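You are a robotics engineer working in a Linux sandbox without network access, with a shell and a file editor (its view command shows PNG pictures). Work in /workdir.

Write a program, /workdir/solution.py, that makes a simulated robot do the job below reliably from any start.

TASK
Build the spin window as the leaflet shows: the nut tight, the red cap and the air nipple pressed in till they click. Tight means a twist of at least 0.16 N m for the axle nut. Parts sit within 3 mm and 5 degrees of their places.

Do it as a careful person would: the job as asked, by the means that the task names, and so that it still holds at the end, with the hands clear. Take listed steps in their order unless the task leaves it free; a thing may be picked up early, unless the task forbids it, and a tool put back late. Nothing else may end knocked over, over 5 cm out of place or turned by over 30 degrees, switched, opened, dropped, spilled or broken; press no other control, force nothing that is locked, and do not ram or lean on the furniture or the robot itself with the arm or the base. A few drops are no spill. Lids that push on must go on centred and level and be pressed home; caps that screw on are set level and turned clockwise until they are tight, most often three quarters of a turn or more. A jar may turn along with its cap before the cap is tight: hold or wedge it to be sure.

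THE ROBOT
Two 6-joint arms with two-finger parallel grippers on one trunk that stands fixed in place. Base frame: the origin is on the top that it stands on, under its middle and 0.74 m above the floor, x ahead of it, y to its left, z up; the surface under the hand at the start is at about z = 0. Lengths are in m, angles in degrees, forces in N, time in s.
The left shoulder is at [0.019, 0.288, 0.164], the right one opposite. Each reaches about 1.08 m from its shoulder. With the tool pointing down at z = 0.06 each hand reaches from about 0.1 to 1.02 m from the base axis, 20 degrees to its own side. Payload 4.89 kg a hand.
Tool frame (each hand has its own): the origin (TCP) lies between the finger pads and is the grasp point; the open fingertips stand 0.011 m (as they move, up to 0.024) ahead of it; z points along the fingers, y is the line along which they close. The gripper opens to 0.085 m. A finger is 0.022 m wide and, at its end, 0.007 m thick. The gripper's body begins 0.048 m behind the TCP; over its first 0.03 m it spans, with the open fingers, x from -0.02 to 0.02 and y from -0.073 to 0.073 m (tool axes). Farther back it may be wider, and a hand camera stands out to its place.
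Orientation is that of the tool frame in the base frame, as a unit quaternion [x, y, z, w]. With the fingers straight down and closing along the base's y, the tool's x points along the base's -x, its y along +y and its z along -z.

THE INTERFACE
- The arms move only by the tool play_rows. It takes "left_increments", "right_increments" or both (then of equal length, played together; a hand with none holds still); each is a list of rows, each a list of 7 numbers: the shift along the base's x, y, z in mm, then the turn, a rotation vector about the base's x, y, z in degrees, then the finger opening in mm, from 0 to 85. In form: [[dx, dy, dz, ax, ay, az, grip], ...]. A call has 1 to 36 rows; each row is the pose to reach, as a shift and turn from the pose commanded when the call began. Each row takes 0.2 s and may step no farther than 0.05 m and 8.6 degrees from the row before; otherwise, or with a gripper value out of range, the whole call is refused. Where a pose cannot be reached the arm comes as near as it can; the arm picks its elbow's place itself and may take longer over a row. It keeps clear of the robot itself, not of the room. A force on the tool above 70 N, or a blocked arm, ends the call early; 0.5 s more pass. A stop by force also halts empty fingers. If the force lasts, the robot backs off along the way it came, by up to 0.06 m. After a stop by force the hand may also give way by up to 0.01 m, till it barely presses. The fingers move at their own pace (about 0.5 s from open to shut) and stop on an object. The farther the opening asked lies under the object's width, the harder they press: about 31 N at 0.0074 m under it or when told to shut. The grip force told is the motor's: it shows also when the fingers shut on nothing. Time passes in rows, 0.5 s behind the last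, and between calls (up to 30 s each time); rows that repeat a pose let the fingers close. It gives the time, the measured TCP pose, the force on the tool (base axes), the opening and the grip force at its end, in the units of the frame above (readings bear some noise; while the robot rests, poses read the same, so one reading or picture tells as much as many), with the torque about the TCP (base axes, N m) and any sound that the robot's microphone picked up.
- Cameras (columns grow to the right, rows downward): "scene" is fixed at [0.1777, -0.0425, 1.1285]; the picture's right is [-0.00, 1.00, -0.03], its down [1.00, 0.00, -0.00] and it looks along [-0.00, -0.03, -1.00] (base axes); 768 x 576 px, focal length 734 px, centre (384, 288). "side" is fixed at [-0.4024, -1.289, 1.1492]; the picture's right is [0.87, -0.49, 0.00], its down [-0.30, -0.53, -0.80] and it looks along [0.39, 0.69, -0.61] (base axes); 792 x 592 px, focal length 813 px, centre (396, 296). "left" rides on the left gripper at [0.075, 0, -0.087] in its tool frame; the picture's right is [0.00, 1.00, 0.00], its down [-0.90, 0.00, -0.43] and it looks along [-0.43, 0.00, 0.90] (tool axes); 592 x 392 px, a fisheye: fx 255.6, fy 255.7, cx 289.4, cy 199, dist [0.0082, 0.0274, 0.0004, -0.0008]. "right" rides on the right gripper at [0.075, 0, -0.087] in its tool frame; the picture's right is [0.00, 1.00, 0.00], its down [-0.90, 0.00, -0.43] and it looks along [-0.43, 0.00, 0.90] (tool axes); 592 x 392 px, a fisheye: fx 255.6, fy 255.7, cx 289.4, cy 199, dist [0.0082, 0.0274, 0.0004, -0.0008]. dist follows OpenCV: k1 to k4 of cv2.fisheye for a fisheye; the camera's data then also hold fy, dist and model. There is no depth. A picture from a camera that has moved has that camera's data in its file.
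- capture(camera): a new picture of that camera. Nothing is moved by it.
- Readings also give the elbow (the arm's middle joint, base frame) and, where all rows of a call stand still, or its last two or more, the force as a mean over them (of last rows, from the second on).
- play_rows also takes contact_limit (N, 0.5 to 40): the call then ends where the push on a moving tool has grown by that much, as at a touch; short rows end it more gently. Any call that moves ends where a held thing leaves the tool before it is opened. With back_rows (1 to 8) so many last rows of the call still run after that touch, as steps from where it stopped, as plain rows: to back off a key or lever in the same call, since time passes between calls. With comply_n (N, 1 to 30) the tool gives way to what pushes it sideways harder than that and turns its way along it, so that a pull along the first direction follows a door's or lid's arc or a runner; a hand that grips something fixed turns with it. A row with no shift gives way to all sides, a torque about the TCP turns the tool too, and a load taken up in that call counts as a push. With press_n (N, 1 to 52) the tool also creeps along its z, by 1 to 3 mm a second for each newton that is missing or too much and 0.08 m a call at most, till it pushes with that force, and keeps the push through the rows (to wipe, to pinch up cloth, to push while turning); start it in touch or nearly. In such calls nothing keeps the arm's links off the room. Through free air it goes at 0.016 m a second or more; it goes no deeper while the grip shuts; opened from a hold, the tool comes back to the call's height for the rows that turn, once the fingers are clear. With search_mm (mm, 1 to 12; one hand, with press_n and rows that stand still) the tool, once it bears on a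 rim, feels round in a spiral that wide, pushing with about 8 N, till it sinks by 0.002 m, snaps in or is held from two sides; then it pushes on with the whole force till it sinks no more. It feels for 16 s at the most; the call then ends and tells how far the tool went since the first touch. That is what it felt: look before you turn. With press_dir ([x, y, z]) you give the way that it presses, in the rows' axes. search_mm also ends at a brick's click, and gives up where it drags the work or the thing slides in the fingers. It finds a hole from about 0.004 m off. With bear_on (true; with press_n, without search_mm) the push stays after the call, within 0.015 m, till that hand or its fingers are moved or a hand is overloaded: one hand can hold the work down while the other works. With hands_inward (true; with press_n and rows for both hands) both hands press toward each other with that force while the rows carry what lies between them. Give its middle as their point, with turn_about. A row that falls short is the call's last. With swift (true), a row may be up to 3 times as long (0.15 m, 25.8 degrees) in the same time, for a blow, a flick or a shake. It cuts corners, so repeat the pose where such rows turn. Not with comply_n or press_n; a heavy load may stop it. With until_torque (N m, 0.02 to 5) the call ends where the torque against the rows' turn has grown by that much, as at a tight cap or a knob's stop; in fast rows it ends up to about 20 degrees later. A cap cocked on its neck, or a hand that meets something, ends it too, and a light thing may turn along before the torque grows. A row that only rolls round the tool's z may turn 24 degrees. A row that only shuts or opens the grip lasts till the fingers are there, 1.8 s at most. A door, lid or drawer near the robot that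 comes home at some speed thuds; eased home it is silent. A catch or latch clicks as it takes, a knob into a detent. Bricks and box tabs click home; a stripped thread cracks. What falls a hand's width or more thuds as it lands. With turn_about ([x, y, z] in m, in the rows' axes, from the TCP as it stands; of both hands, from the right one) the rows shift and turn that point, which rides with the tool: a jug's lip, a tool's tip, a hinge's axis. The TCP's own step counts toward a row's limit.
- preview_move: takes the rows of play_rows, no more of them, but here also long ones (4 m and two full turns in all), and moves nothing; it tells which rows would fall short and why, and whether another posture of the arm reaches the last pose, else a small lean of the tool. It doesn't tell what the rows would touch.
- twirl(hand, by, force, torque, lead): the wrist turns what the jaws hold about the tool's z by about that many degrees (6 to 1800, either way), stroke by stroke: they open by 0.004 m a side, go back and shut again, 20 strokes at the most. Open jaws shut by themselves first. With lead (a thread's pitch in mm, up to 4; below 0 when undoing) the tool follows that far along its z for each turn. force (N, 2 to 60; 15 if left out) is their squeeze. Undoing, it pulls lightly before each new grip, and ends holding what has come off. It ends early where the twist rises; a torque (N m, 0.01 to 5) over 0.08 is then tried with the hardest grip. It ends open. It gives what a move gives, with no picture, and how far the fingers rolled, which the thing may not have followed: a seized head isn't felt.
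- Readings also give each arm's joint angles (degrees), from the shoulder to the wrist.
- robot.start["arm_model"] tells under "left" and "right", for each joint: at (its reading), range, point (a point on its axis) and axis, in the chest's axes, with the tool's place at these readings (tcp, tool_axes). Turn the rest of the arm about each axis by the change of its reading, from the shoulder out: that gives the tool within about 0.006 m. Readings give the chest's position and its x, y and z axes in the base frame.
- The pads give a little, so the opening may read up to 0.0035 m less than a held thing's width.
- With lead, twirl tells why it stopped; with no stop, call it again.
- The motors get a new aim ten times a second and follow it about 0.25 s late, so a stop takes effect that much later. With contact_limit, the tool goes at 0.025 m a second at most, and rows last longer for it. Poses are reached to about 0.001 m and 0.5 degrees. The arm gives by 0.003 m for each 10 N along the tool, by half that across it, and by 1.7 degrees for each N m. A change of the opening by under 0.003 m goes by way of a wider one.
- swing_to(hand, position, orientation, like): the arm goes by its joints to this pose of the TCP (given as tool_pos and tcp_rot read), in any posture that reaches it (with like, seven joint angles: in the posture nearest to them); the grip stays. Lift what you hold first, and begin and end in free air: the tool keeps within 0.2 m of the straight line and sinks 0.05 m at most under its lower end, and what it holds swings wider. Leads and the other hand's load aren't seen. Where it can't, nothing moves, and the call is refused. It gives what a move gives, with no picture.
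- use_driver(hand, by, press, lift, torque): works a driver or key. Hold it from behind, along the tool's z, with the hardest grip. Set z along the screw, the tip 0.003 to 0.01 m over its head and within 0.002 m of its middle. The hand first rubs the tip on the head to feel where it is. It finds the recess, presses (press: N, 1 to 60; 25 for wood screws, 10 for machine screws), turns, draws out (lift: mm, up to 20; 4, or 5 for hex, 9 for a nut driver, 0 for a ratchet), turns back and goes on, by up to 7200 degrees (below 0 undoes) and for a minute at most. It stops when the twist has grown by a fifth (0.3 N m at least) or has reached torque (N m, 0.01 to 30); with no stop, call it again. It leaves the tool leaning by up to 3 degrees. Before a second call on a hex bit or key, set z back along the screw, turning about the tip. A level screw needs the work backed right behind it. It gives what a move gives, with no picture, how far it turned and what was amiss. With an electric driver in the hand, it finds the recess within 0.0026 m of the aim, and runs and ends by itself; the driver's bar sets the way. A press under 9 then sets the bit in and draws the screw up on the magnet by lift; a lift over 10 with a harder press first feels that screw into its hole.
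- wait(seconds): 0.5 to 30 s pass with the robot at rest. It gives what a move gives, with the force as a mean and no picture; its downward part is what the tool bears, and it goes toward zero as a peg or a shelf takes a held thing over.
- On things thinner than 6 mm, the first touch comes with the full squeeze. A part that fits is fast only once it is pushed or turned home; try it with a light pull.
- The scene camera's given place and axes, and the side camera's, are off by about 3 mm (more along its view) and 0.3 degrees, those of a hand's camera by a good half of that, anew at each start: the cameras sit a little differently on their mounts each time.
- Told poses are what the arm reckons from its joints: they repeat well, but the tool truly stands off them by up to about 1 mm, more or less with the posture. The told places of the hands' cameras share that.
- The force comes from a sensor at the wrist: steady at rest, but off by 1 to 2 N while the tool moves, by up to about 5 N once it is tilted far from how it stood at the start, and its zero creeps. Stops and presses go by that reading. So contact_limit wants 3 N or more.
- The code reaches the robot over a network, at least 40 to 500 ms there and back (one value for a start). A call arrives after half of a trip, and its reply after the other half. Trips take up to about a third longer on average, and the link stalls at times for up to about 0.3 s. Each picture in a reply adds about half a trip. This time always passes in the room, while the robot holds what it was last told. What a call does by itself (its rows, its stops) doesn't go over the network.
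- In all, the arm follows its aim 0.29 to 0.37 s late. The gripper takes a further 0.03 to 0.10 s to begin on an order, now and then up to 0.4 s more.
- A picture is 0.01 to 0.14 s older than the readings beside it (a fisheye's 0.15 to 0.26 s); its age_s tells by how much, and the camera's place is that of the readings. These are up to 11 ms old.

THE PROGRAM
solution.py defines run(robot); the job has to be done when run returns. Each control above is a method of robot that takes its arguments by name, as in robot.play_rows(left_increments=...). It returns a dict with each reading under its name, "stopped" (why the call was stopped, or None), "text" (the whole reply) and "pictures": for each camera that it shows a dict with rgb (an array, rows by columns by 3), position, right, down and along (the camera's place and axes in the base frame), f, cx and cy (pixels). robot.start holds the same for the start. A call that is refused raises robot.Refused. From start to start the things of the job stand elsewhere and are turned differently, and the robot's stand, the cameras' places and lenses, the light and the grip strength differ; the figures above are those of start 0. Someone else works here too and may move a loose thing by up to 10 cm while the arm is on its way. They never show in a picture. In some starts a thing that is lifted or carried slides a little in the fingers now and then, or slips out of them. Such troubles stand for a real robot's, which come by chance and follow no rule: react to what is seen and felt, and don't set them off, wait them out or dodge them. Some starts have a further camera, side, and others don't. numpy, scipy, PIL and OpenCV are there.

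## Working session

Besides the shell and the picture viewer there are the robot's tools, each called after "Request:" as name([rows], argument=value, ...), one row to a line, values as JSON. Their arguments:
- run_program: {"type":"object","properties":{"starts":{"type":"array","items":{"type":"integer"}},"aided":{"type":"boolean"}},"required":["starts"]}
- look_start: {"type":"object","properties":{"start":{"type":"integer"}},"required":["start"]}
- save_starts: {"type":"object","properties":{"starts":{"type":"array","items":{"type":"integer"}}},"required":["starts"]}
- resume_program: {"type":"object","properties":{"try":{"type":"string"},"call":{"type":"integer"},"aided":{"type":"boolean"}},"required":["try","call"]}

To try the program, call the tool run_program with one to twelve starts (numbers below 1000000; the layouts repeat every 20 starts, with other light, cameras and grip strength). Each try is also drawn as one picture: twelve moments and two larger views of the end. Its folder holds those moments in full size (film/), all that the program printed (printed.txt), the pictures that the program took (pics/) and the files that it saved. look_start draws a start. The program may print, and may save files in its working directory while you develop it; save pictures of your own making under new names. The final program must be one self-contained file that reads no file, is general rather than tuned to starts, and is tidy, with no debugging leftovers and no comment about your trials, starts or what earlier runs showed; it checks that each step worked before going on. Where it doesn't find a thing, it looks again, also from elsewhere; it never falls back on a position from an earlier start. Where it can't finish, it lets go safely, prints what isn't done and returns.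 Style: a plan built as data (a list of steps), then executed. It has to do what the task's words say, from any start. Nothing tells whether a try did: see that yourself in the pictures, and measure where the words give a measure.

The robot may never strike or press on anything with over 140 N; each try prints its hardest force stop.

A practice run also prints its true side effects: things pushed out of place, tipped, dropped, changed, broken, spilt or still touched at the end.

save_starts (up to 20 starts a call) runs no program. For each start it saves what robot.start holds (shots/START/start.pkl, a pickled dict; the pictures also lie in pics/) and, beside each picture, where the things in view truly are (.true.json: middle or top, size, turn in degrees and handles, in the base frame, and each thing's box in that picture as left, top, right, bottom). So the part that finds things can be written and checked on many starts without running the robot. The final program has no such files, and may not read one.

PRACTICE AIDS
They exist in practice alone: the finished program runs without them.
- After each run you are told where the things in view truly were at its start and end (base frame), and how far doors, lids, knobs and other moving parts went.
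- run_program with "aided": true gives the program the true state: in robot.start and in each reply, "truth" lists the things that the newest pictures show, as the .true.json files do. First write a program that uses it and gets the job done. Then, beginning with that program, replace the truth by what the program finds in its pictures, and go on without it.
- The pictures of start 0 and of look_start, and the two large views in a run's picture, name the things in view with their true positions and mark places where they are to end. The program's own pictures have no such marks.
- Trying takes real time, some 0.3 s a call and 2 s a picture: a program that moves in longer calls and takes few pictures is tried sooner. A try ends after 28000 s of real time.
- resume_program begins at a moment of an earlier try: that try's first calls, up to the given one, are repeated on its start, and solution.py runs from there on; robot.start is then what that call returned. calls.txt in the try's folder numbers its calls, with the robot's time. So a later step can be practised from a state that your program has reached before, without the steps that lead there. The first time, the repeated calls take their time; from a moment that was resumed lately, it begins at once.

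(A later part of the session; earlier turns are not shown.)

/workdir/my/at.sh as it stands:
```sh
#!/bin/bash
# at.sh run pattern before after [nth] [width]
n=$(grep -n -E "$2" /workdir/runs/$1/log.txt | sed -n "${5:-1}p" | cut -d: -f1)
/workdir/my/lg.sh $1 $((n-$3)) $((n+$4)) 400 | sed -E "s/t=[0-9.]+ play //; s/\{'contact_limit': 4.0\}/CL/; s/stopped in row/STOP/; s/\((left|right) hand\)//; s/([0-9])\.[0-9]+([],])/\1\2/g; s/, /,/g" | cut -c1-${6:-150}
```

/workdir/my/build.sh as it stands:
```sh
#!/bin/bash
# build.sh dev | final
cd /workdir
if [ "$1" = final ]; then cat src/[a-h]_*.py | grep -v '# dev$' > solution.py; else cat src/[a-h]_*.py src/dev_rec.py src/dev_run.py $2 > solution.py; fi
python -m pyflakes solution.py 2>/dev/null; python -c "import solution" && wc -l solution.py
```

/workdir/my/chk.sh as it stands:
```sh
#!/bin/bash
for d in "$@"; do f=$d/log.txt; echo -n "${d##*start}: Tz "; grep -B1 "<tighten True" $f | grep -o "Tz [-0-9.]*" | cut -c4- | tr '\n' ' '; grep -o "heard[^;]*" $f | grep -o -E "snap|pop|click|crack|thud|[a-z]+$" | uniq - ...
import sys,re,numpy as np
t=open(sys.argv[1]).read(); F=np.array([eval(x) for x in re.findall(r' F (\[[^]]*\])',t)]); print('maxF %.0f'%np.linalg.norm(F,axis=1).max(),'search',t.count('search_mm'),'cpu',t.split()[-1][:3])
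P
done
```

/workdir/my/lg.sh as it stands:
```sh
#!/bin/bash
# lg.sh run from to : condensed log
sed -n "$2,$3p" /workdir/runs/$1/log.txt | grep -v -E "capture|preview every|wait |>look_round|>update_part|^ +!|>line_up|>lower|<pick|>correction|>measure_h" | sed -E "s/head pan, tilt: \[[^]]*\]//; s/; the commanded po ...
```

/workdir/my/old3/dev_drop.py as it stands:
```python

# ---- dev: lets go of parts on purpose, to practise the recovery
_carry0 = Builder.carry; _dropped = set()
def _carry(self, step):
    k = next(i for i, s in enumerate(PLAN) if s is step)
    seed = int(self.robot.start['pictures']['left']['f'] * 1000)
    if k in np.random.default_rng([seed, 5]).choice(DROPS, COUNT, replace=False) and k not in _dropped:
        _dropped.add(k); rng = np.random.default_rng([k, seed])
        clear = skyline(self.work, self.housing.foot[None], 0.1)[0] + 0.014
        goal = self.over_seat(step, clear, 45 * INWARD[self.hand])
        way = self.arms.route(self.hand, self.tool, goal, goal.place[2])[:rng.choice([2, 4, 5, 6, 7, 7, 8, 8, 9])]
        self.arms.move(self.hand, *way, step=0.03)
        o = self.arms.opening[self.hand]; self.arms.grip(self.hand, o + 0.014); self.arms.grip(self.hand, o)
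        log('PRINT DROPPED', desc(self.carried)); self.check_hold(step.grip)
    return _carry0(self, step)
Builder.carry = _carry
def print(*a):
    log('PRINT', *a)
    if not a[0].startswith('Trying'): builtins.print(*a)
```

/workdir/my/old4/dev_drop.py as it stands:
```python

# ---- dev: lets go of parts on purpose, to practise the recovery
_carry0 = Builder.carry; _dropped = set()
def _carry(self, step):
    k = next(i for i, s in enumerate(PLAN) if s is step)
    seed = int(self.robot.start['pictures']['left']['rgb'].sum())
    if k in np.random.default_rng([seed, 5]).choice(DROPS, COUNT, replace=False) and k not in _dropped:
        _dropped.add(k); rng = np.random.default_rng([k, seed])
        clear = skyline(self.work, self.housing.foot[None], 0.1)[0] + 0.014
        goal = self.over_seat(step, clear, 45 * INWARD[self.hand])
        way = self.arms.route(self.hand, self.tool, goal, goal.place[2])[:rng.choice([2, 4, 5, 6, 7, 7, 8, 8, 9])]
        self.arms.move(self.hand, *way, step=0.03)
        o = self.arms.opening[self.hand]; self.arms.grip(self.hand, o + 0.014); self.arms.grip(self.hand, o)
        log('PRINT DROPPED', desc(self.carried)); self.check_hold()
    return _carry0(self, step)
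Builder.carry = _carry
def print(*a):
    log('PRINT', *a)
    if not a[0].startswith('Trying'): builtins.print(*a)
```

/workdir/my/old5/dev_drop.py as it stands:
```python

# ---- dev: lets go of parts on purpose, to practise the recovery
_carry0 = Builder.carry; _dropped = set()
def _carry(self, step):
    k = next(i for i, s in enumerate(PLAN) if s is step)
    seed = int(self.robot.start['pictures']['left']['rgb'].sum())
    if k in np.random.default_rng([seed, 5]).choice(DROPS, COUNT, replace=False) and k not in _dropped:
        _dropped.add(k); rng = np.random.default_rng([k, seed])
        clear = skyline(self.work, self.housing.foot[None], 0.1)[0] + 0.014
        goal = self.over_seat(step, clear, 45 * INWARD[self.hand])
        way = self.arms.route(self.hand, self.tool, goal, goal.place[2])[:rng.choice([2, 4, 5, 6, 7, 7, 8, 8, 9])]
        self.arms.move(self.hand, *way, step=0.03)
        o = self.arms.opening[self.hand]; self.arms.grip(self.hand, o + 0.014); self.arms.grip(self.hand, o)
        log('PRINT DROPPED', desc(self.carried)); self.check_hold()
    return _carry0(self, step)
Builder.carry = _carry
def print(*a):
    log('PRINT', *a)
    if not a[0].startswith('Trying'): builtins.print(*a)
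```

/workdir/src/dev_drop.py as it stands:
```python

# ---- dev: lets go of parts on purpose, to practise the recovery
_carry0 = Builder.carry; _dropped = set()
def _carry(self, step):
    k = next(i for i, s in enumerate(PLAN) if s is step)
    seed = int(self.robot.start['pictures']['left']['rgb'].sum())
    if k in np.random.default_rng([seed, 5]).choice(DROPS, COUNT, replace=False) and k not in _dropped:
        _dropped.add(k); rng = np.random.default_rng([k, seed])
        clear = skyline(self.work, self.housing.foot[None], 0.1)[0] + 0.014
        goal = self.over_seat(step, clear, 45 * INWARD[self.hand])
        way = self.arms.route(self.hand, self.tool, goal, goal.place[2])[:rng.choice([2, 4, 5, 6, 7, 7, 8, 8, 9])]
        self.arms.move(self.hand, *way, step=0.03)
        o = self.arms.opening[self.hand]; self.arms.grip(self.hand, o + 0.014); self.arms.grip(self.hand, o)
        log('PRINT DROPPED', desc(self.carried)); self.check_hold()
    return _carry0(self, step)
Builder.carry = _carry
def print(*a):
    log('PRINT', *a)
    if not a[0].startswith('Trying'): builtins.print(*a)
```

Request:
run_program(starts=[170,171,172,174,175,176,177,179,181,182,188,198], aided=true)

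```text
start 170: the program ran to its end; ended at 1189 s after 675 calls; force stops 0; side effects: none; picture: runs/022_start170/film.png
truly, at the start (base frame, m): window housing middle [0.321, -0.101, 0.036], turned 88.0 degrees; motor stator middle [0.347, 0.221, 0.015], turned 26.0 degrees; ball bearing middle [0.299, 0.064, 0.018], turned -87.0 degrees; bearing spacer middle [0.369, 0.068, 0.02], turned -87.0 degrees; ball bearing middle [0.296, 0.127, 0.018], turned -87.0 degrees; rotor middle [0.214, 0.198, 0.027], turned -171.0 degrees; glass disc middle [0.246, -0.446, 0.016], turned 96.0 degrees; guard ring middle [0.395, -0.437, 0.02], turned -90.0 degrees; axle nut middle [0.438, -0.312, 0.024], turned 171.0 degrees; hub cap middle [0.148, -0.247, 0.009], turned -18.0 degrees; air nipple middle [0.445, -0.019, 0.021], turned -154.0 degrees; blue t-shirt middle [0.619, -0.493, 0.044], its own corners (two of the hem, then the upper outer ends) [[0.618, -0.37, 0.002], [0.626, -0.512, 0.001], [0.523, -0.391, 0.001], [0.676, -0.421, 0.001]], the middle of its top edge [0.585, -0.629, 0.005], 13% lying open; leaflet middle [0.653, -0.126, 0.133], turned -87.0 degrees; grey t-shirt middle [0.614, 0.302, 0.054], its own corners (two of the hem, then the upper outer ends) [[0.585, 0.214, 0.002], [0.603, 0.262, 0.001], [0.675, 0.199, 0.017], [0.657, 0.23, 0.005]], the middle of its top edge [0.619, 0.332, 0.098], 10% lying open; motor board middle [0.366, 0.128, 0.011], turned -87.0 degrees; glass board middle [0.355, -0.373, 0.01], turned -90.0 degrees
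truly, at the end (base frame, m): window housing middle [0.321, -0.101, 0.036], turned 87.0 degrees; motor stator middle [0.32, -0.121, 0.019], turned -59.0 degrees; ball bearing middle [0.32, -0.121, 0.032], turned -96.0 degrees; bearing spacer middle [0.32, -0.121, 0.042], turned -92.0 degrees; ball bearing middle [0.32, -0.121, 0.052], turned -118.0 degrees; rotor middle [0.32, -0.121, 0.04], turned -135.0 degrees; glass disc middle [0.32, -0.121, 0.066], turned 92.0 degrees; guard ring middle [0.32, -0.121, 0.054], turned 149.0 degrees; axle nut middle [0.32, -0.121, 0.072], turned -145.0 degrees; hub cap middle [0.32, -0.121, 0.086], turned -40.0 degrees; air nipple middle [0.324, -0.027, 0.041], turned -120.0 degrees; glass board middle [0.355, -0.373, 0.01], turned -90.0 degrees; blue t-shirt middle [0.619, -0.493, 0.044], its own corners (two of the hem, then the upper outer ends) [[0.618, -0.37, 0.002], [0.626, -0.512, 0.001], [0.523, -0.391, 0.001], [0.676, -0.421, 0.001]], the middle of its top edge [0.585, -0.629, 0.005], 13% lying open; leaflet middle [0.653, -0.126, 0.133], turned -87.0 degrees
Trying again, as the part slipped out of the fingers.
Trying again, as the motor stator was found elsewhere.
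Trying again, as the motor stator is not in the fingers.
Trying again, as the motor stator was found elsewhere.
The spin window is built.

start 171: the program ran to its end; ended at 1109 s after 611 calls; force stops 0; side effects: none; picture: runs/022_start171/film.png
truly, at the start (base frame, m): window housing middle [0.292, -0.004, 0.036], turned -161.0 degrees; motor stator middle [0.228, 0.389, 0.007], turned 113.0 degrees; ball bearing middle [0.243, 0.199, 0.018], turned -95.0 degrees; bearing spacer middle [0.313, 0.193, 0.02], turned -95.0 degrees; ball bearing middle [0.248, 0.262, 0.018], turned -95.0 degrees; rotor middle [0.126, 0.185, 0.027], turned 169.0 degrees; glass disc middle [0.366, -0.186, 0.022], turned -90.0 degrees; guard ring middle [0.346, -0.37, 0.02], turned -23.0 degrees; axle nut middle [0.2, -0.317, 0.024], turned 0.0 degrees; hub cap middle [0.15, -0.149, 0.009], turned -44.0 degrees; air nipple middle [0.341, 0.344, 0.029], turned -69.0 degrees; grey t-shirt middle [0.564, 0.402, 0.054], its own corners (two of the hem, then the upper outer ends) [[0.535, 0.314, 0.002], [0.553, 0.362, 0.001], [0.626, 0.299, 0.017], [0.607, 0.329, 0.005]], the middle of its top edge [0.569, 0.431, 0.098], 10% lying open; leaflet middle [0.592, 0.008, 0.133], turned -93.0 degrees; blue t-shirt middle [0.569, -0.393, 0.044], its own corners (two of the hem, then the upper outer ends) [[0.568, -0.27, 0.002], [0.576, -0.412, 0.001], [0.473, -0.292, 0.001], [0.626, -0.322, 0.001]], the middle of its top edge [0.535, -0.53, 0.005], 13% lying open; glass board middle [0.316, -0.264, 0.01], turned -90.0 degrees; end mill board middle [0.495, -0.345, 0.717], turned -90.0 degrees
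truly, at the end (base frame, m): window housing middle [0.292, -0.004, 0.036], turned -161.0 degrees; ball bearing middle [0.311, 0.003, 0.032], turned -116.0 degrees; bearing spacer middle [0.311, 0.003, 0.042], turned -120.0 degrees; ball bearing middle [0.311, 0.003, 0.052], turned -118.0 degrees; rotor middle [0.311, 0.003, 0.04], turned 145.0 degrees; glass disc middle [0.311, 0.002, 0.066], turned -124.0 degrees; guard ring middle [0.311, 0.003, 0.054], turned -164.0 degrees; axle nut middle [0.311, 0.002, 0.072], turned 12.0 degrees; hub cap middle [0.311, 0.002, 0.086], turned -70.0 degrees; air nipple middle [0.222, -0.028, 0.041], turned -60.0 degrees; grey t-shirt middle [0.564, 0.402, 0.054], its own corners (two of the hem, then the upper outer ends) [[0.535, 0.314, 0.002], [0.553, 0.362, 0.001], [0.626, 0.299, 0.017], [0.607, 0.329, 0.005]], the middle of its top edge [0.569, 0.431, 0.098], 10% lying open; motor board middle [0.318, 0.253, 0.011], turned -95.0 degrees
Trying again, as the part slipped out of the fingers.
Trying again, as the motor stator was found elsewhere.
The spin window is built.

start 172: the program ran to its end; ended at 831 s after 550 calls; force stops 0; side effects: none; picture: runs/022_start172/film.png
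truly, at the start (base frame, m): window housing middle [0.312, 0.058, 0.036], turned 154.0 degrees; motor stator middle [0.296, 0.432, 0.007], turned 23.0 degrees; ball bearing middle [0.235, 0.225, 0.018], turned -90.0 degrees; bearing spacer middle [0.305, 0.225, 0.02], turned -90.0 degrees; ball bearing middle [0.235, 0.288, 0.018], turned -90.0 degrees; rotor middle [0.415, 0.379, 0.033], turned -139.0 degrees; glass disc middle [0.179, -0.284, 0.016], turned -13.0 degrees; guard ring middle [0.345, -0.253, 0.02], turned -94.0 degrees; axle nut middle [0.116, 0.131, 0.016], turned -124.0 degrees; hub cap middle [0.172, -0.111, 0.014], turned 56.0 degrees; air nipple middle [0.151, 0.226, 0.021], turned 137.0 degrees; grey t-shirt middle [0.564, 0.452, 0.054], its own corners (two of the hem, then the upper outer ends) [[0.535, 0.364, 0.002], [0.553, 0.412, 0.001], [0.626, 0.349, 0.017], [0.607, 0.379, 0.005]], the middle of its top edge [0.569, 0.481, 0.098], 10% lying open; leaflet middle [0.589, 0.031, 0.133], turned -90.0 degrees; collet board middle [0.495, 0.425, 0.709], turned -90.0 degrees; glass board middle [0.3, -0.227, 0.01], turned -92.0 degrees; motor board middle [0.305, 0.285, 0.011], turned -90.0 degrees
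truly, at the end (base frame, m): window housing middle [0.312, 0.058, 0.036], turned 154.0 degrees; motor stator middle [0.33, 0.049, 0.019], turned 32.0 degrees; ball bearing middle [0.33, 0.049, 0.032], turned -118.0 degrees; bearing spacer middle [0.33, 0.049, 0.042], turned -116.0 degrees; ball bearing middle [0.33, 0.049, 0.052], turned -61.0 degrees; rotor middle [0.33, 0.049, 0.04], turned 126.0 degrees; glass disc middle [0.33, 0.049, 0.066], turned -7.0 degrees; guard ring middle [0.33, 0.049, 0.054], turned 155.0 degrees; axle nut middle [0.33, 0.049, 0.072], turned -147.0 degrees; hub cap middle [0.33, 0.049, 0.087], turned 42.0 degrees; air nipple middle [0.245, 0.09, 0.041], turned 91.0 degrees; blue t-shirt middle [0.569, -0.343, 0.044], its own corners (two of the hem, then the upper outer ends) [[0.568, -0.22, 0.002], [0.576, -0.362, 0.001], [0.473, -0.242, 0.001], [0.626, -0.272, 0.001]], the middle of its top edge [0.535, -0.48, 0.005], 13% lying open; glass board middle [0.3, -0.227, 0.01], turned -92.0 degrees
The spin window is built.

start 174: the program ran to its end; ended at 1022 s after 674 calls; force stops 0; side effects: none; picture: runs/022_start174/film.png
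truly, at the start (base frame, m): window housing middle [0.282, -0.003, 0.036], turned -82.0 degrees; motor stator middle [0.296, 0.271, 0.015], turned -169.0 degrees; ball bearing middle [0.222, 0.171, 0.018], turned -89.0 degrees; bearing spacer middle [0.292, 0.173, 0.02], turned -89.0 degrees; ball bearing middle [0.221, 0.234, 0.018], turned -89.0 degrees; rotor middle [0.249, 0.398, 0.027], turned -170.0 degrees; glass disc middle [0.355, -0.192, 0.022], turned -90.0 degrees; guard ring middle [0.278, -0.402, 0.02], turned 30.0 degrees; axle nut middle [0.454, -0.177, 0.016], turned -148.0 degrees; hub cap middle [0.153, 0.009, 0.009], turned 3.0 degrees; air nipple middle [0.396, 0.062, 0.021], turned 155.0 degrees; grey t-shirt middle [0.564, 0.402, 0.054], its own corners (two of the hem, then the upper outer ends) [[0.535, 0.314, 0.002], [0.553, 0.362, 0.001], [0.626, 0.299, 0.017], [0.607, 0.329, 0.005]], the middle of its top edge [0.569, 0.431, 0.098], 10% lying open; blue t-shirt middle [0.569, -0.393, 0.044], its own corners (two of the hem, then the upper outer ends) [[0.568, -0.27, 0.002], [0.576, -0.412, 0.001], [0.473, -0.292, 0.001], [0.626, -0.322, 0.001]], the middle of its top edge [0.535, -0.53, 0.005], 13% lying open; leaflet middle [0.599, 0.08, 0.133], turned -91.0 degrees; glass board middle [0.305, -0.27, 0.01], turned -90.0 degrees; motor board middle [0.291, 0.233, 0.011], turned -89.0 degrees
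truly, at the end (base frame, m): window housing middle [0.281, -0.003, 0.036], turned -82.0 degrees; motor stator middle [0.279, 0.017, 0.019], turned 173.0 degrees; ball bearing middle [0.279, 0.017, 0.032], turned -100.0 degrees; bearing spacer middle [0.279, 0.017, 0.042], turned -121.0 degrees; ball bearing middle [0.279, 0.017, 0.052], turned -121.0 degrees; rotor middle [0.279, 0.017, 0.04], turned -130.0 degrees; glass disc middle [0.279, 0.017, 0.066], turned -84.0 degrees; guard ring middle [0.279, 0.017, 0.054], turned -131.0 degrees; axle nut middle [0.279, 0.017, 0.072], turned -115.0 degrees; hub cap middle [0.279, 0.017, 0.086], turned -2.0 degrees; air nipple middle [0.291, -0.076, 0.041], turned -135.0 degrees; blue t-shirt middle [0.569, -0.393, 0.044], its own corners (two of the hem, then the upper outer ends) [[0.568, -0.27, 0.002], [0.576, -0.412, 0.001], [0.473, -0.292, 0.001], [0.626, -0.322, 0.001]], the middle of its top edge [0.535, -0.53, 0.005], 13% lying open; glass board middle [0.305, -0.27, 0.01], turned -90.0 degrees
Trying again, as the part slipped out of the fingers.
Trying again, as the rotor was found elsewhere.
Trying again, as the rotor was found elsewhere.
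Trying again, as the rotor has to be put down and taken anew.
The spin window is built.

start 175: the program ran to its end; ended at 918 s after 544 calls; force stops 0; side effects: none; picture: runs/022_start175/film.png
truly, at the start (base frame, m): window housing middle [0.276, -0.006, 0.036], turned -81.0 degrees; motor stator middle [0.365, 0.334, 0.015], turned -54.0 degrees; ball bearing middle [0.235, 0.175, 0.018], turned -90.0 degrees; bearing spacer middle [0.305, 0.175, 0.02], turned -90.0 degrees; ball bearing middle [0.235, 0.238, 0.018], turned -90.0 degrees; rotor middle [0.242, 0.329, 0.035], turned -176.0 degrees; glass disc middle [0.349, -0.201, 0.022], turned -90.0 degrees; guard ring middle [0.322, -0.42, 0.02], turned 25.0 degrees; axle nut middle [0.433, 0.029, 0.016], turned -36.0 degrees; hub cap middle [0.1, -0.054, 0.009], turned 49.0 degrees; air nipple middle [0.379, 0.131, 0.021], turned -13.0 degrees; leaflet middle [0.599, 0.041, 0.133], turned -90.0 degrees; grey t-shirt middle [0.564, 0.402, 0.054], its own corners (two of the hem, then the upper outer ends) [[0.535, 0.314, 0.002], [0.553, 0.362, 0.001], [0.625, 0.299, 0.017], [0.607, 0.33, 0.005]], the middle of its top edge [0.569, 0.432, 0.098], 10% lying open; blue t-shirt middle [0.569, -0.393, 0.044], its own corners (two of the hem, then the upper outer ends) [[0.568, -0.27, 0.002], [0.576, -0.412, 0.001], [0.473, -0.291, 0.001], [0.626, -0.321, 0.001]], the middle of its top edge [0.535, -0.529, 0.005], 13% lying open; motor board middle [0.305, 0.235, 0.011], turned -90.0 degrees; glass board middle [0.299, -0.279, 0.01], turned -90.0 degrees
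truly, at the end (base frame, m): window housing middle [0.276, -0.006, 0.036], turned -81.0 degrees; motor stator middle [0.273, 0.014, 0.019], turned -59.0 degrees; ball bearing middle [0.272, 0.014, 0.032], turned -109.0 degrees; bearing spacer middle [0.272, 0.014, 0.042], turned -119.0 degrees; ball bearing middle [0.272, 0.014, 0.052], turned -108.0 degrees; rotor middle [0.272, 0.014, 0.04], turned -126.0 degrees; glass disc middle [0.272, 0.013, 0.066], turned -81.0 degrees; guard ring middle [0.272, 0.013, 0.054], turned -142.0 degrees; axle nut middle [0.272, 0.014, 0.072], turned 6.0 degrees; hub cap middle [0.272, 0.014, 0.086], turned -70.0 degrees; air nipple middle [0.288, -0.079, 0.041], turned 61.0 degrees; blue t-shirt middle [0.569, -0.393, 0.044], its own corners (two of the hem, then the upper outer ends) [[0.568, -0.27, 0.002], [0.576, -0.412, 0.001], [0.473, -0.291, 0.001], [0.626, -0.321, 0.001]], the middle of its top edge [0.535, -0.529, 0.005], 13% lying open; glass board middle [0.299, -0.279, 0.01], turned -90.0 degrees
The spin window is built.

start 176: the program ran to its end; ended at 910 s after 622 calls; force stops 0; side effects: none; picture: runs/022_start176/film.png
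truly, at the start (base frame, m): window housing middle [0.255, 0.055, 0.036], turned -75.0 degrees; motor stator middle [0.341, 0.388, 0.015], turned 165.0 degrees; ball bearing middle [0.284, 0.231, 0.018], turned -92.0 degrees; bearing spacer middle [0.354, 0.229, 0.02], turned -92.0 degrees; ball bearing middle [0.286, 0.294, 0.018], turned -92.0 degrees; rotor middle [0.433, 0.058, 0.027], turned -79.0 degrees; glass disc middle [0.385, -0.141, 0.022], turned -87.0 degrees; guard ring middle [0.369, -0.331, 0.02], turned 91.0 degrees; axle nut middle [0.243, -0.182, 0.024], turned -172.0 degrees; hub cap middle [0.249, -0.315, 0.017], turned -137.0 degrees; air nipple middle [0.194, 0.242, 0.021], turned 62.0 degrees; leaflet middle [0.653, 0.091, 0.133], turned -95.0 degrees; grey t-shirt middle [0.614, 0.452, 0.054], its own corners (two of the hem, then the upper outer ends) [[0.585, 0.364, 0.002], [0.603, 0.412, 0.001], [0.676, 0.349, 0.017], [0.657, 0.379, 0.005]], the middle of its top edge [0.619, 0.481, 0.098], 10% lying open; blue t-shirt middle [0.619, -0.343, 0.044], its own corners (two of the hem, then the upper outer ends) [[0.618, -0.22, 0.002], [0.626, -0.362, 0.001], [0.523, -0.242, 0.001], [0.676, -0.272, 0.001]], the middle of its top edge [0.585, -0.48, 0.005], 13% lying open; motor board middle [0.356, 0.289, 0.011], turned -92.0 degrees; glass board middle [0.34, -0.222, 0.01], turned -87.0 degrees
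truly, at the end (base frame, m): window housing middle [0.255, 0.055, 0.036], turned -75.0 degrees; motor stator middle [0.249, 0.074, 0.019], turned 91.0 degrees; ball bearing middle [0.249, 0.074, 0.032], turned -122.0 degrees; bearing spacer middle [0.249, 0.075, 0.042], turned -121.0 degrees; ball bearing middle [0.249, 0.075, 0.052], turned -122.0 degrees; rotor middle [0.249, 0.075, 0.04], turned -92.0 degrees; glass disc middle [0.249, 0.075, 0.066], turned -45.0 degrees; guard ring middle [0.249, 0.075, 0.054], turned 77.0 degrees; axle nut middle [0.249, 0.075, 0.072], turned 144.0 degrees; hub cap middle [0.249, 0.075, 0.086], turned -178.0 degrees; air nipple middle [0.274, -0.016, 0.041], turned 75.0 degrees; blue t-shirt middle [0.619, -0.343, 0.044], its own corners (two of the hem, then the upper outer ends) [[0.618, -0.22, 0.002], [0.626, -0.362, 0.001], [0.523, -0.242, 0.001], [0.676, -0.272, 0.001]], the middle of its top edge [0.585, -0.48, 0.005], 13% lying open; glass board middle [0.34, -0.222, 0.01], turned -87.0 degrees
Trying again, as the rotor is not in the fingers.
Trying again, as the part slipped out of the fingers.
Trying again, as the glass disc was found elsewhere.
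The spin window is built.

start 177: the program ran to its end; ended at 1148 s after 727 calls; force stops 0; side effects: none; picture: runs/022_start177/film.png
truly, at the start (base frame, m): window housing middle [0.3, -0.001, 0.036], turned 11.0 degrees; motor stator middle [0.167, 0.269, 0.011], turned -137.0 degrees; ball bearing middle [0.237, 0.196, 0.018], turned -91.0 degrees; bearing spacer middle [0.307, 0.195, 0.02], turned -91.0 degrees; ball bearing middle [0.238, 0.259, 0.018], turned -91.0 degrees; rotor middle [0.383, 0.308, 0.035], turned 125.0 degrees; glass disc middle [0.355, -0.206, 0.022], turned -90.0 degrees; guard ring middle [0.275, -0.385, 0.02], turned 77.0 degrees; axle nut middle [0.194, -0.181, 0.024], turned -7.0 degrees; hub cap middle [0.109, -0.135, 0.009], turned 143.0 degrees; air nipple middle [0.303, 0.273, 0.029], turned 93.0 degrees; leaflet middle [0.593, 0.033, 0.133], turned -89.0 degrees; grey t-shirt middle [0.564, 0.402, 0.054], its own corners (two of the hem, then the upper outer ends) [[0.535, 0.314, 0.002], [0.553, 0.362, 0.001], [0.625, 0.299, 0.017], [0.607, 0.33, 0.005]], the middle of its top edge [0.569, 0.432, 0.098], 10% lying open; collet board middle [0.495, 0.375, 0.709], turned -90.0 degrees; collet nut middle [0.499, 0.417, 0.721], turned -90.0 degrees; blue t-shirt middle [0.569, -0.393, 0.044], its own corners (two of the hem, then the upper outer ends) [[0.568, -0.27, 0.002], [0.576, -0.412, 0.001], [0.473, -0.291, 0.001], [0.626, -0.321, 0.001]], the middle of its top edge [0.535, -0.529, 0.005], 13% lying open
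truly, at the end (base frame, m): window housing middle [0.3, -0.001, 0.036], turned 10.0 degrees; motor stator middle [0.28, -0.005, 0.019], turned -95.0 degrees; ball bearing middle [0.28, -0.004, 0.032], turned -113.0 degrees; bearing spacer middle [0.28, -0.004, 0.042], turned -117.0 degrees; ball bearing middle [0.28, -0.004, 0.052], turned -61.0 degrees; rotor middle [0.28, -0.005, 0.04], turned 180.0 degrees; glass disc middle [0.281, -0.005, 0.066], turned -162.0 degrees; guard ring middle [0.281, -0.005, 0.054], turned 95.0 degrees; axle nut middle [0.28, -0.004, 0.072], turned -29.0 degrees; hub cap middle [0.28, -0.004, 0.086], turned 179.0 degrees; air nipple middle [0.373, 0.013, 0.041], turned 120.0 degrees; grey t-shirt middle [0.564, 0.402, 0.054], its own corners (two of the hem, then the upper outer ends) [[0.535, 0.314, 0.002], [0.553, 0.362, 0.001], [0.625, 0.299, 0.017], [0.607, 0.33, 0.005]], the middle of its top edge [0.569, 0.432, 0.098], 10% lying open; motor board middle [0.308, 0.255, 0.011], turned -91.0 degrees; collet board middle [0.495, 0.375, 0.709], turned -90.0 degrees
Trying again, as the part slipped out of the fingers.
Trying again, as the ball bearing was found elsewhere.
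Trying again, as the part slipped out of the fingers.
Trying again, as the part slipped out of the fingers.
Trying again, as the glass disc was found elsewhere.
Trying again, as the part slipped out of the fingers.
Trying again, as the guard ring was found elsewhere.
The spin window is built.

start 179: the program ran to its end; ended at 841 s after 600 calls; force stops 0; side effects: none; picture: runs/022_start179/film.png
truly, at the start (base frame, m): window housing middle [0.235, -0.02, 0.036], turned -13.0 degrees; motor stator middle [0.16, 0.291, 0.007], turned 117.0 degrees; ball bearing middle [0.245, 0.184, 0.018], turned -89.0 degrees; bearing spacer middle [0.315, 0.186, 0.02], turned -89.0 degrees; ball bearing middle [0.244, 0.247, 0.018], turned -89.0 degrees; rotor middle [0.095, 0.161, 0.027], turned -32.0 degrees; glass disc middle [0.355, -0.192, 0.022], turned -90.0 degrees; guard ring middle [0.311, -0.395, 0.02], turned -83.0 degrees; axle nut middle [0.06, -0.234, 0.016], turned 97.0 degrees; hub cap middle [0.458, 0.048, 0.009], turned -74.0 degrees; air nipple middle [0.401, 0.114, 0.021], turned -4.0 degrees; grey t-shirt middle [0.564, 0.402, 0.054], its own corners (two of the hem, then the upper outer ends) [[0.535, 0.314, 0.002], [0.553, 0.362, 0.001], [0.626, 0.299, 0.017], [0.607, 0.329, 0.005]], the middle of its top edge [0.569, 0.431, 0.098], 10% lying open; leaflet middle [0.611, -0.04, 0.133], turned -91.0 degrees; blue t-shirt middle [0.569, -0.393, 0.044], its own corners (two of the hem, then the upper outer ends) [[0.568, -0.27, 0.002], [0.576, -0.412, 0.001], [0.473, -0.292, 0.001], [0.626, -0.322, 0.001]], the middle of its top edge [0.535, -0.53, 0.005], 13% lying open; glass board middle [0.305, -0.27, 0.01], turned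 -90.0 degrees; motor board middle [0.314, 0.246, 0.011], turned -89.0 degrees
truly, at the end (base frame, m): window housing middle [0.235, -0.021, 0.036], turned -13.0 degrees; motor stator middle [0.216, -0.016, 0.019], turned 163.0 degrees; ball bearing middle [0.216, -0.016, 0.032], turned -70.0 degrees; bearing spacer middle [0.216, -0.016, 0.042], turned -65.0 degrees; ball bearing middle [0.216, -0.016, 0.052], turned -105.0 degrees; rotor middle [0.215, -0.016, 0.04], turned -68.0 degrees; glass disc middle [0.216, -0.017, 0.066], turned -83.0 degrees; guard ring middle [0.216, -0.017, 0.054], turned 139.0 degrees; axle nut middle [0.215, -0.016, 0.072], turned 81.0 degrees; hub cap middle [0.215, -0.016, 0.086], turned -41.0 degrees; air nipple middle [0.307, -0.037, 0.041], turned -14.0 degrees; blue t-shirt middle [0.569, -0.393, 0.044], its own corners (two of the hem, then the upper outer ends) [[0.568, -0.27, 0.002], [0.576, -0.412, 0.001], [0.473, -0.292, 0.001], [0.626, -0.322, 0.001]], the middle of its top edge [0.535, -0.53, 0.005], 13% lying open; glass board middle [0.305, -0.27, 0.01], turned -90.0 degrees
Trying again, as the rotor is not in the fingers.
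Trying again, as the rotor was found elsewhere.
The spin window is built.

start 181: the program ran to its end; ended at 854 s after 606 calls; force stops 0; side effects: none; picture: runs/022_start181/film.png
truly, at the start (base frame, m): window housing middle [0.168, -0.132, 0.036], turned -174.0 degrees; motor stator middle [0.407, 0.099, 0.015], turned 178.0 degrees; ball bearing middle [0.235, 0.025, 0.018], turned -90.0 degrees; bearing spacer middle [0.305, 0.025, 0.02], turned -90.0 degrees; ball bearing middle [0.235, 0.088, 0.018], turned -90.0 degrees; rotor middle [0.281, 0.203, 0.032], turned 30.0 degrees; glass disc middle [0.371, -0.236, 0.011], turned -149.0 degrees; guard ring middle [0.363, -0.563, 0.019], turned -9.0 degrees; axle nut middle [0.404, -0.438, 0.024], turned 124.0 degrees; hub cap middle [0.151, -0.269, 0.009], turned 16.0 degrees; air nipple middle [0.178, 0.128, 0.021], turned 95.0 degrees; blue t-shirt middle [0.569, -0.543, 0.044], its own corners (two of the hem, then the upper outer ends) [[0.568, -0.42, 0.002], [0.576, -0.562, 0.001], [0.473, -0.441, 0.001], [0.626, -0.471, 0.001]], the middle of its top edge [0.535, -0.679, 0.005], 13% lying open; leaflet middle [0.574, -0.109, 0.133], turned -93.0 degrees; motor board middle [0.305, 0.085, 0.011], turned -90.0 degrees; glass board middle [0.305, -0.42, 0.01], turned -90.0 degrees; grey t-shirt middle [0.564, 0.252, 0.054], its own corners (two of the hem, then the upper outer ends) [[0.535, 0.164, 0.002], [0.553, 0.212, 0.001], [0.625, 0.149, 0.017], [0.607, 0.18, 0.005]], the middle of its top edge [0.569, 0.282, 0.098], 10% lying open
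truly, at the end (base frame, m): window housing middle [0.168, -0.132, 0.036], turned -174.0 degrees; motor stator middle [0.188, -0.131, 0.019], turned 146.0 degrees; ball bearing middle [0.188, -0.13, 0.032], turned -104.0 degrees; bearing spacer middle [0.188, -0.13, 0.042], turned -117.0 degrees; ball bearing middle [0.188, -0.13, 0.052], turned -119.0 degrees; rotor middle [0.188, -0.13, 0.04], turned 75.0 degrees; glass disc middle [0.188, -0.13, 0.066], turned -78.0 degrees; guard ring middle [0.188, -0.131, 0.054], turned 29.0 degrees; axle nut middle [0.188, -0.13, 0.072], turned -169.0 degrees; hub cap middle [0.188, -0.13, 0.086], turned 42.0 degrees; air nipple middle [0.095, -0.141, 0.041], turned 172.0 degrees; glass board middle [0.305, -0.42, 0.01], turned -90.0 degrees; blue t-shirt middle [0.569, -0.543, 0.044], its own corners (two of the hem, then the upper outer ends) [[0.568, -0.42, 0.002], [0.576, -0.562, 0.001], [0.473, -0.441, 0.001], [0.626, -0.471, 0.001]], the middle of its top edge [0.535, -0.679, 0.005], 13% lying open; leaflet middle [0.574, -0.109, 0.133], turned -93.0 degrees
Trying again, as the part slipped out of the fingers.
Trying again, as the motor stator was found elsewhere.
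The spin window is built.

start 182: the program ran to its end; ended at 978 s after 569 calls; force stops 0; side effects: none; picture: runs/022_start182/film.png
truly, at the start (base frame, m): window housing middle [0.23, -0.018, 0.036], turned 1.0 degrees; motor stator middle [0.188, 0.133, 0.007], turned -4.0 degrees; ball bearing middle [0.28, 0.132, 0.018], turned -92.0 degrees; bearing spacer middle [0.35, 0.13, 0.02], turned -92.0 degrees; ball bearing middle [0.282, 0.195, 0.018], turned -92.0 degrees; rotor middle [0.322, 0.265, 0.035], turned -68.0 degrees; glass disc middle [0.405, -0.242, 0.022], turned -90.0 degrees; guard ring middle [0.396, -0.462, 0.02], turned 54.0 degrees; axle nut middle [0.31, -0.199, 0.024], turned -56.0 degrees; hub cap middle [0.212, -0.33, 0.009], turned -102.0 degrees; air nipple middle [0.418, 0.091, 0.029], turned -108.0 degrees; grey t-shirt middle [0.614, 0.352, 0.054], its own corners (two of the hem, then the upper outer ends) [[0.585, 0.264, 0.002], [0.603, 0.312, 0.001], [0.676, 0.249, 0.017], [0.657, 0.279, 0.005]], the middle of its top edge [0.619, 0.381, 0.098], 10% lying open; leaflet middle [0.636, -0.03, 0.133], turned -97.0 degrees; glass board middle [0.355, -0.32, 0.01], turned -90.0 degrees; blue t-shirt middle [0.619, -0.443, 0.044], its own corners (two of the hem, then the upper outer ends) [[0.618, -0.32, 0.002], [0.626, -0.462, 0.001], [0.523, -0.342, 0.001], [0.676, -0.372, 0.001]], the middle of its top edge [0.585, -0.58, 0.005], 13% lying open; end mill board middle [0.545, -0.395, 0.717], turned -90.0 degrees
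truly, at the end (base frame, m): window housing middle [0.23, -0.018, 0.036], turned 1.0 degrees; motor stator middle [0.21, -0.019, 0.019], turned -41.0 degrees; ball bearing middle [0.21, -0.018, 0.032], turned -98.0 degrees; bearing spacer middle [0.21, -0.018, 0.042], turned -109.0 degrees; ball bearing middle [0.21, -0.018, 0.052], turned -118.0 degrees; rotor middle [0.21, -0.019, 0.04], turned -25.0 degrees; glass disc middle [0.21, -0.019, 0.066], turned -58.0 degrees; guard ring middle [0.209, -0.019, 0.054], turned 92.0 degrees; axle nut middle [0.21, -0.018, 0.072], turned -6.0 degrees; hub cap middle [0.21, -0.018, 0.087], turned 26.0 degrees; air nipple middle [0.304, -0.017, 0.041], turned -90.0 degrees; glass board middle [0.355, -0.32, 0.01], turned -90.0 degrees; blue t-shirt middle [0.619, -0.443, 0.044], its own corners (two of the hem, then the upper outer ends) [[0.618, -0.32, 0.002], [0.626, -0.462, 0.001], [0.523, -0.342, 0.001], [0.676, -0.372, 0.001]], the middle of its top edge [0.585, -0.58, 0.005], 13% lying open
Trying again, as the part slipped out of the fingers.
The spin window is built.

start 188: the program ran to its end; ended at 971 s after 595 calls; force stops 0; side effects: none; picture: runs/022_start188/film.png
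truly, at the start (base frame, m): window housing middle [0.235, -0.05, 0.036], turned -90.0 degrees; motor stator middle [0.106, 0.051, 0.007], turned 127.0 degrees; ball bearing middle [0.185, 0.125, 0.018], turned -90.0 degrees; bearing spacer middle [0.255, 0.125, 0.02], turned -90.0 degrees; ball bearing middle [0.185, 0.188, 0.018], turned -90.0 degrees; rotor middle [0.139, 0.3, 0.032], turned -18.0 degrees; glass disc middle [0.172, -0.312, 0.016], turned 85.0 degrees; guard ring middle [0.306, -0.408, 0.02], turned -94.0 degrees; axle nut middle [0.395, 0.001, 0.016], turned -54.0 degrees; hub cap middle [0.122, -0.106, 0.009], turned -144.0 degrees; air nipple middle [0.41, 0.216, 0.021], turned -122.0 degrees; grey t-shirt middle [0.514, 0.352, 0.054], its own corners (two of the hem, then the upper outer ends) [[0.485, 0.264, 0.002], [0.503, 0.312, 0.001], [0.576, 0.249, 0.017], [0.557, 0.279, 0.005]], the middle of its top edge [0.519, 0.381, 0.098], 10% lying open; leaflet middle [0.556, -0.046, 0.133], turned -85.0 degrees; blue t-shirt middle [0.519, -0.443, 0.044], its own corners (two of the hem, then the upper outer ends) [[0.518, -0.32, 0.002], [0.526, -0.462, 0.001], [0.423, -0.342, 0.001], [0.576, -0.372, 0.001]], the middle of its top edge [0.485, -0.58, 0.005], 13% lying open; motor board middle [0.255, 0.185, 0.011], turned -90.0 degrees; glass board middle [0.271, -0.341, 0.01], turned -94.0 degrees
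truly, at the end (base frame, m): window housing middle [0.235, -0.05, 0.036], turned -90.0 degrees; motor stator middle [0.235, -0.03, 0.019], turned 108.0 degrees; ball bearing middle [0.235, -0.03, 0.032], turned -107.0 degrees; bearing spacer middle [0.235, -0.03, 0.042], turned -104.0 degrees; ball bearing middle [0.235, -0.03, 0.052], turned -120.0 degrees; rotor middle [0.235, -0.03, 0.04], turned -89.0 degrees; glass disc middle [0.235, -0.03, 0.066], turned -171.0 degrees; guard ring middle [0.235, -0.03, 0.054], turned 92.0 degrees; axle nut middle [0.235, -0.03, 0.072], turned -63.0 degrees; hub cap middle [0.235, -0.03, 0.086], turned -175.0 degrees; air nipple middle [0.235, -0.124, 0.041], turned -120.0 degrees; blue t-shirt middle [0.519, -0.443, 0.044], its own corners (two of the hem, then the upper outer ends) [[0.518, -0.32, 0.002], [0.526, -0.462, 0.001], [0.423, -0.342, 0.001], [0.576, -0.372, 0.001]], the middle of its top edge [0.485, -0.58, 0.005], 13% lying open; glass board middle [0.271, -0.341, 0.01], turned -94.0 degrees; leaflet middle [0.556, -0.046, 0.133], turned -85.0 degrees
Trying again, as the motor stator is not in the fingers.
Trying again, as the motor stator was found elsewhere.
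The spin window is built.

start 198: the program ran to its end; ended at 896 s after 554 calls; force stops 0; side effects: none; picture: runs/022_start198/film.png
truly, at the start (base frame, m): window housing middle [0.249, -0.063, 0.036], turned -7.0 degrees; motor stator middle [0.459, 0.158, 0.007], turned 158.0 degrees; ball bearing middle [0.235, 0.075, 0.018], turned -90.0 degrees; bearing spacer middle [0.305, 0.075, 0.02], turned -90.0 degrees; ball bearing middle [0.235, 0.138, 0.018], turned -90.0 degrees; rotor middle [0.204, 0.239, 0.033], turned -144.0 degrees; glass disc middle [0.355, -0.292, 0.022], turned -90.0 degrees; guard ring middle [0.332, -0.468, 0.02], turned -105.0 degrees; axle nut middle [0.19, -0.242, 0.024], turned 123.0 degrees; hub cap middle [0.205, -0.436, 0.017], turned 44.0 degrees; air nipple middle [0.405, -0.133, 0.021], turned -92.0 degrees; blue t-shirt middle [0.569, -0.493, 0.044], its own corners (two of the hem, then the upper outer ends) [[0.568, -0.37, 0.002], [0.576, -0.512, 0.001], [0.473, -0.391, 0.001], [0.626, -0.421, 0.001]], the middle of its top edge [0.535, -0.629, 0.005], 13% lying open; leaflet middle [0.586, -0.105, 0.133], turned -94.0 degrees; grey t-shirt middle [0.564, 0.302, 0.054], its own corners (two of the hem, then the upper outer ends) [[0.535, 0.214, 0.002], [0.553, 0.262, 0.001], [0.625, 0.199, 0.017], [0.607, 0.23, 0.005]], the middle of its top edge [0.569, 0.332, 0.098], 10% lying open; end mill board middle [0.495, -0.445, 0.717], turned -90.0 degrees; motor board middle [0.305, 0.135, 0.011], turned -90.0 degrees
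truly, at the end (base frame, m): window housing middle [0.248, -0.062, 0.036], turned -7.0 degrees; motor stator middle [0.228, -0.06, 0.019], turned 93.0 degrees; ball bearing middle [0.229, -0.06, 0.032], turned -71.0 degrees; bearing spacer middle [0.228, -0.06, 0.042], turned -115.0 degrees; ball bearing middle [0.228, -0.06, 0.052], turned -118.0 degrees; rotor middle [0.229, -0.06, 0.04], turned 155.0 degrees; glass disc middle [0.229, -0.061, 0.066], turned -79.0 degrees; guard ring middle [0.228, -0.06, 0.054], turned 122.0 degrees; axle nut middle [0.228, -0.06, 0.072], turned 106.0 degrees; hub cap middle [0.228, -0.06, 0.086], turned -138.0 degrees; air nipple middle [0.322, -0.071, 0.041], turned -136.0 degrees; blue t-shirt middle [0.569, -0.493, 0.044], its own corners (two of the hem, then the upper outer ends) [[0.568, -0.37, 0.002], [0.576, -0.512, 0.001], [0.473, -0.391, 0.001], [0.626, -0.421, 0.001]], the middle of its top edge [0.535, -0.629, 0.005], 13% lying open; glass board middle [0.305, -0.37, 0.01], turned -90.0 degrees; leaflet middle [0.586, -0.105, 0.133], turned -94.0 degrees; end mill board middle [0.495, -0.445, 0.717], turned -90.0 degrees
The spin window is built.
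```

```bash
cd /workdir; my/chk.sh runs/022_*; for s in 176 179 188 170; do echo == $s; my/at.sh 022_start$s "PRINT.*is not in the fingers" 12 0 1 230 | grep "#" | grep -v preview | tail -4; done
```

```text
170: Tz 0.28 2snap 0 maxF 16 search 0 cpu 88.
171: Tz 0.28 2snap 1touch 0 maxF 15 search 0 cpu 76.
172: Tz 0.27 1snap 1touch 1snap 1touch 0 maxF 5 search 1 cpu 68.
174: Tz 0.28 2snap 1touch 0 maxF 13 search 0 cpu 132
175: Tz 0.3 2snap 1touch 0 maxF 8 search 2 cpu 69.
176: Tz 0.26 2snap 1touch 0 maxF 12 search 0 cpu 88.
177: Tz 0.27 2snap 1sides 0 maxF 14 search 2 cpu 114
179: Tz 0.27 2snap 1touch 0 maxF 14 search 0 cpu 90.
181: Tz 0.28 2snap 0 maxF 15 search 0 cpu 73.
182: Tz 0.26 2snap 1touch 0 maxF 3 search 0 cpu 72.
188: Tz 0.27 2snap 1touch 0 maxF 14 search 0 cpu 79.
198: Tz 0.28 2snap 1touch 0 maxF 14 search 2 cpu 67.
== 176
 #248 l 1x[-0,0,-8,-0,-0,0,58] -> [433,58,86] F [-0,0,0] g 58.4 0.0
 #249 l 11x[0,-0,-36,-0,-0,0,58] CL -> [434,57,50] F [0,-0,0] g 58.4 0.1
 #250 l 2x[0,0,0,0,0,0,34] -> [434,57,50] F [-0,-0,0] g 41.2 29.4
 #251 l 4x[-0,0,25,0,-0,-0,34] -> [433,57,75] F [0,-0,-0] g 32.9 0.0
== 179
 #252 l 1x[0,-0,-7,-0,0,0,58] -> [95,160,87] F [0,-0,0] g 58.0 0.1
 #253 l 11x[-0,-0,-36,-0,0,-0,58] CL -> [94,159,50] F [-0,-0,0] g 58.0 0.1
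 #254 l 2x[0,0,0,0,0,0,34] -> [94,159,50] F [-0,-0,0] g 34.0 0.1
== 188
 #96 l 1x[0,-0,-8,-0,0,0,61] -> [106,50,46] F [-0,-0,0] g 61.2 0.1
 #97 l 6x[0,0,-19,-0,0,-0,61] CL -> [106,50,27] F [-0,-0,0] g 61.2 0.0
 #98 l 2x[0,0,0,0,0,0,37] -> [106,50,27] F [0,-0,0] g 37.2 0.0
== 170
 #158 l 1x[-1,2,-7,0,0,0,61] -> [353,148,67] F [-0,-0,1] g 61.1 0.1
 #159 l 9x[-3,8,-27,0,0,0,61] CL -> [349,156,39] F [-1,-0,1] g 61.1 0.0
 #160 l 2x[0,0,0,0,0,0,37] -> [349,156,39] F [-1,-0,1] g 37.1 0.1
```

```bash
cd /workdir; grep -n "PRINT\|TRUE motor stator\|<update_part motor\|<search" runs/022_start170/log.txt | cut -c1-150 | head -24; echo; grep -n "PRINT\|TRUE rotor\|<update_part rotor\|<search" runs/022_start174/log.txt | cut -c1-150 | head -30
```

```text
10:      TRUE motor stator [347.0, 221.0, 15.0] [0.008, 0.022] tilt 0 yaw 26.0
165:   <update_part motor stator foot [346.94 221.07   7.92] tilt 0.0 m 0.66
174:    <update_part motor stator foot [346.87 221.03   7.9 ] tilt 0.0 m 0.67
190:PRINT Trying again, as the part slipped out of the fingers.
201:      TRUE motor stator [347.0, 163.0, 22.0] [0.006, 0.038] tilt 19 yaw 8.0
247:    <search motor stator foot [346.18 164.49  13.43] tilt 18.5 m 0.67 
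250:PRINT Trying again, as the motor stator was found elsewhere.
267:   <update_part motor stator foot [346.16 164.59  13.85] tilt 18.4 m 0.66
274:      TRUE motor stator [405.0, 135.0, 15.0] [0.008, 0.022] tilt 0 yaw 8.0
277:    <update_part motor stator foot [346.15 164.6   13.86] tilt 18.5 m 0.48
285:PRINT Trying again, as the motor stator is not in the fingers.
341:    <search motor stator foot [404.75 134.88   7.92] tilt 0.0 m 0.68 
344:PRINT Trying again, as the motor stator was found elsewhere.
361:   <update_part motor stator foot [404.76 134.68   7.92] tilt 0.0 m 0.69
370:    <update_part motor stator foot [404.55 134.67   7.89] tilt 0.0 m 0.69
385:      TRUE motor stator [321.0, -121.0, 93.0] [0.086, 0.1] tilt 0 yaw -57.0
395:      TRUE motor stator [321.0, -121.0, 42.0] [0.035, 0.049] tilt 0 yaw -57.0
413:      TRUE motor stator [321.0, -120.0, 19.0] [0.012, 0.026] tilt 0 yaw -58.0
856:      TRUE motor stator [321.0, -121.0, 19.0] [0.012, 0.026] tilt 0 yaw -59.0
868:      TRUE motor stator [320.0, -121.0, 19.0] [0.012, 0.026] tilt 0 yaw -59.0
1208:PRINT The spin window is built.

14:      TRUE rotor [249.0, 398.0, 27.0] [0.0, 0.055] tilt 0 yaw -170.0
458:   <update_part rotor foot [249.98 397.53  -0.1 ] tilt 0.0 m 0.81
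467:    <update_part rotor foot [249.88 397.58  -0.21] tilt 0.0 m 0.79
483:PRINT Trying again, as the part slipped out of the fingers.
494:      TRUE rotor [304.0, 35.0, 69.0] [0.028, 0.11] tilt 42 yaw -154.0
550:    <search rotor foot [318.98  46.02  48.4 ] tilt 40.4 m 0.65 
553:PRINT Trying again, as the rotor was found elsewhere.
586:    <search rotor foot [319.02  45.67  48.21] tilt 39.3 m 0.59 
589:PRINT Trying again, as the rotor was found elsewhere.
606:   <update_part rotor foot [319.05  45.95  48.35] tilt 40.6 m 0.65
615:    <update_part rotor foot [318.52  45.18  48.57] tilt 37.7 m 0.53
623:PRINT Trying again, as the rotor has to be put down and taken anew.
639:      TRUE rotor [141.0, -100.0, 27.0] [0.0, 0.055] tilt 0 yaw -148.0
650:   <update_part rotor foot [141.16 -99.83  -0.19] tilt 0.0 m 0.82
668:    <update_part rotor foot [141.1  -99.88  -0.26] tilt 0.0 m 0.83
683:      TRUE rotor [278.0, 17.0, 114.0] [0.086, 0.141] tilt 0 yaw -129.0
693:      TRUE rotor [279.0, 17.0, 73.0] [0.046, 0.1] tilt 0 yaw -129.0
711:      TRUE rotor [279.0, 17.0, 40.0] [0.013, 0.068] tilt 0 yaw -130.0
1198:PRINT The spin window is built.
```

```bash
cd /workdir; echo "DROPS = (0,1,2,3,4,5,6,7,8,9); COUNT = 4" > /tmp/d.py; my/build.sh dev "src/dev_drop.py /tmp/d.py"
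```

```text
1791 solution.py
```

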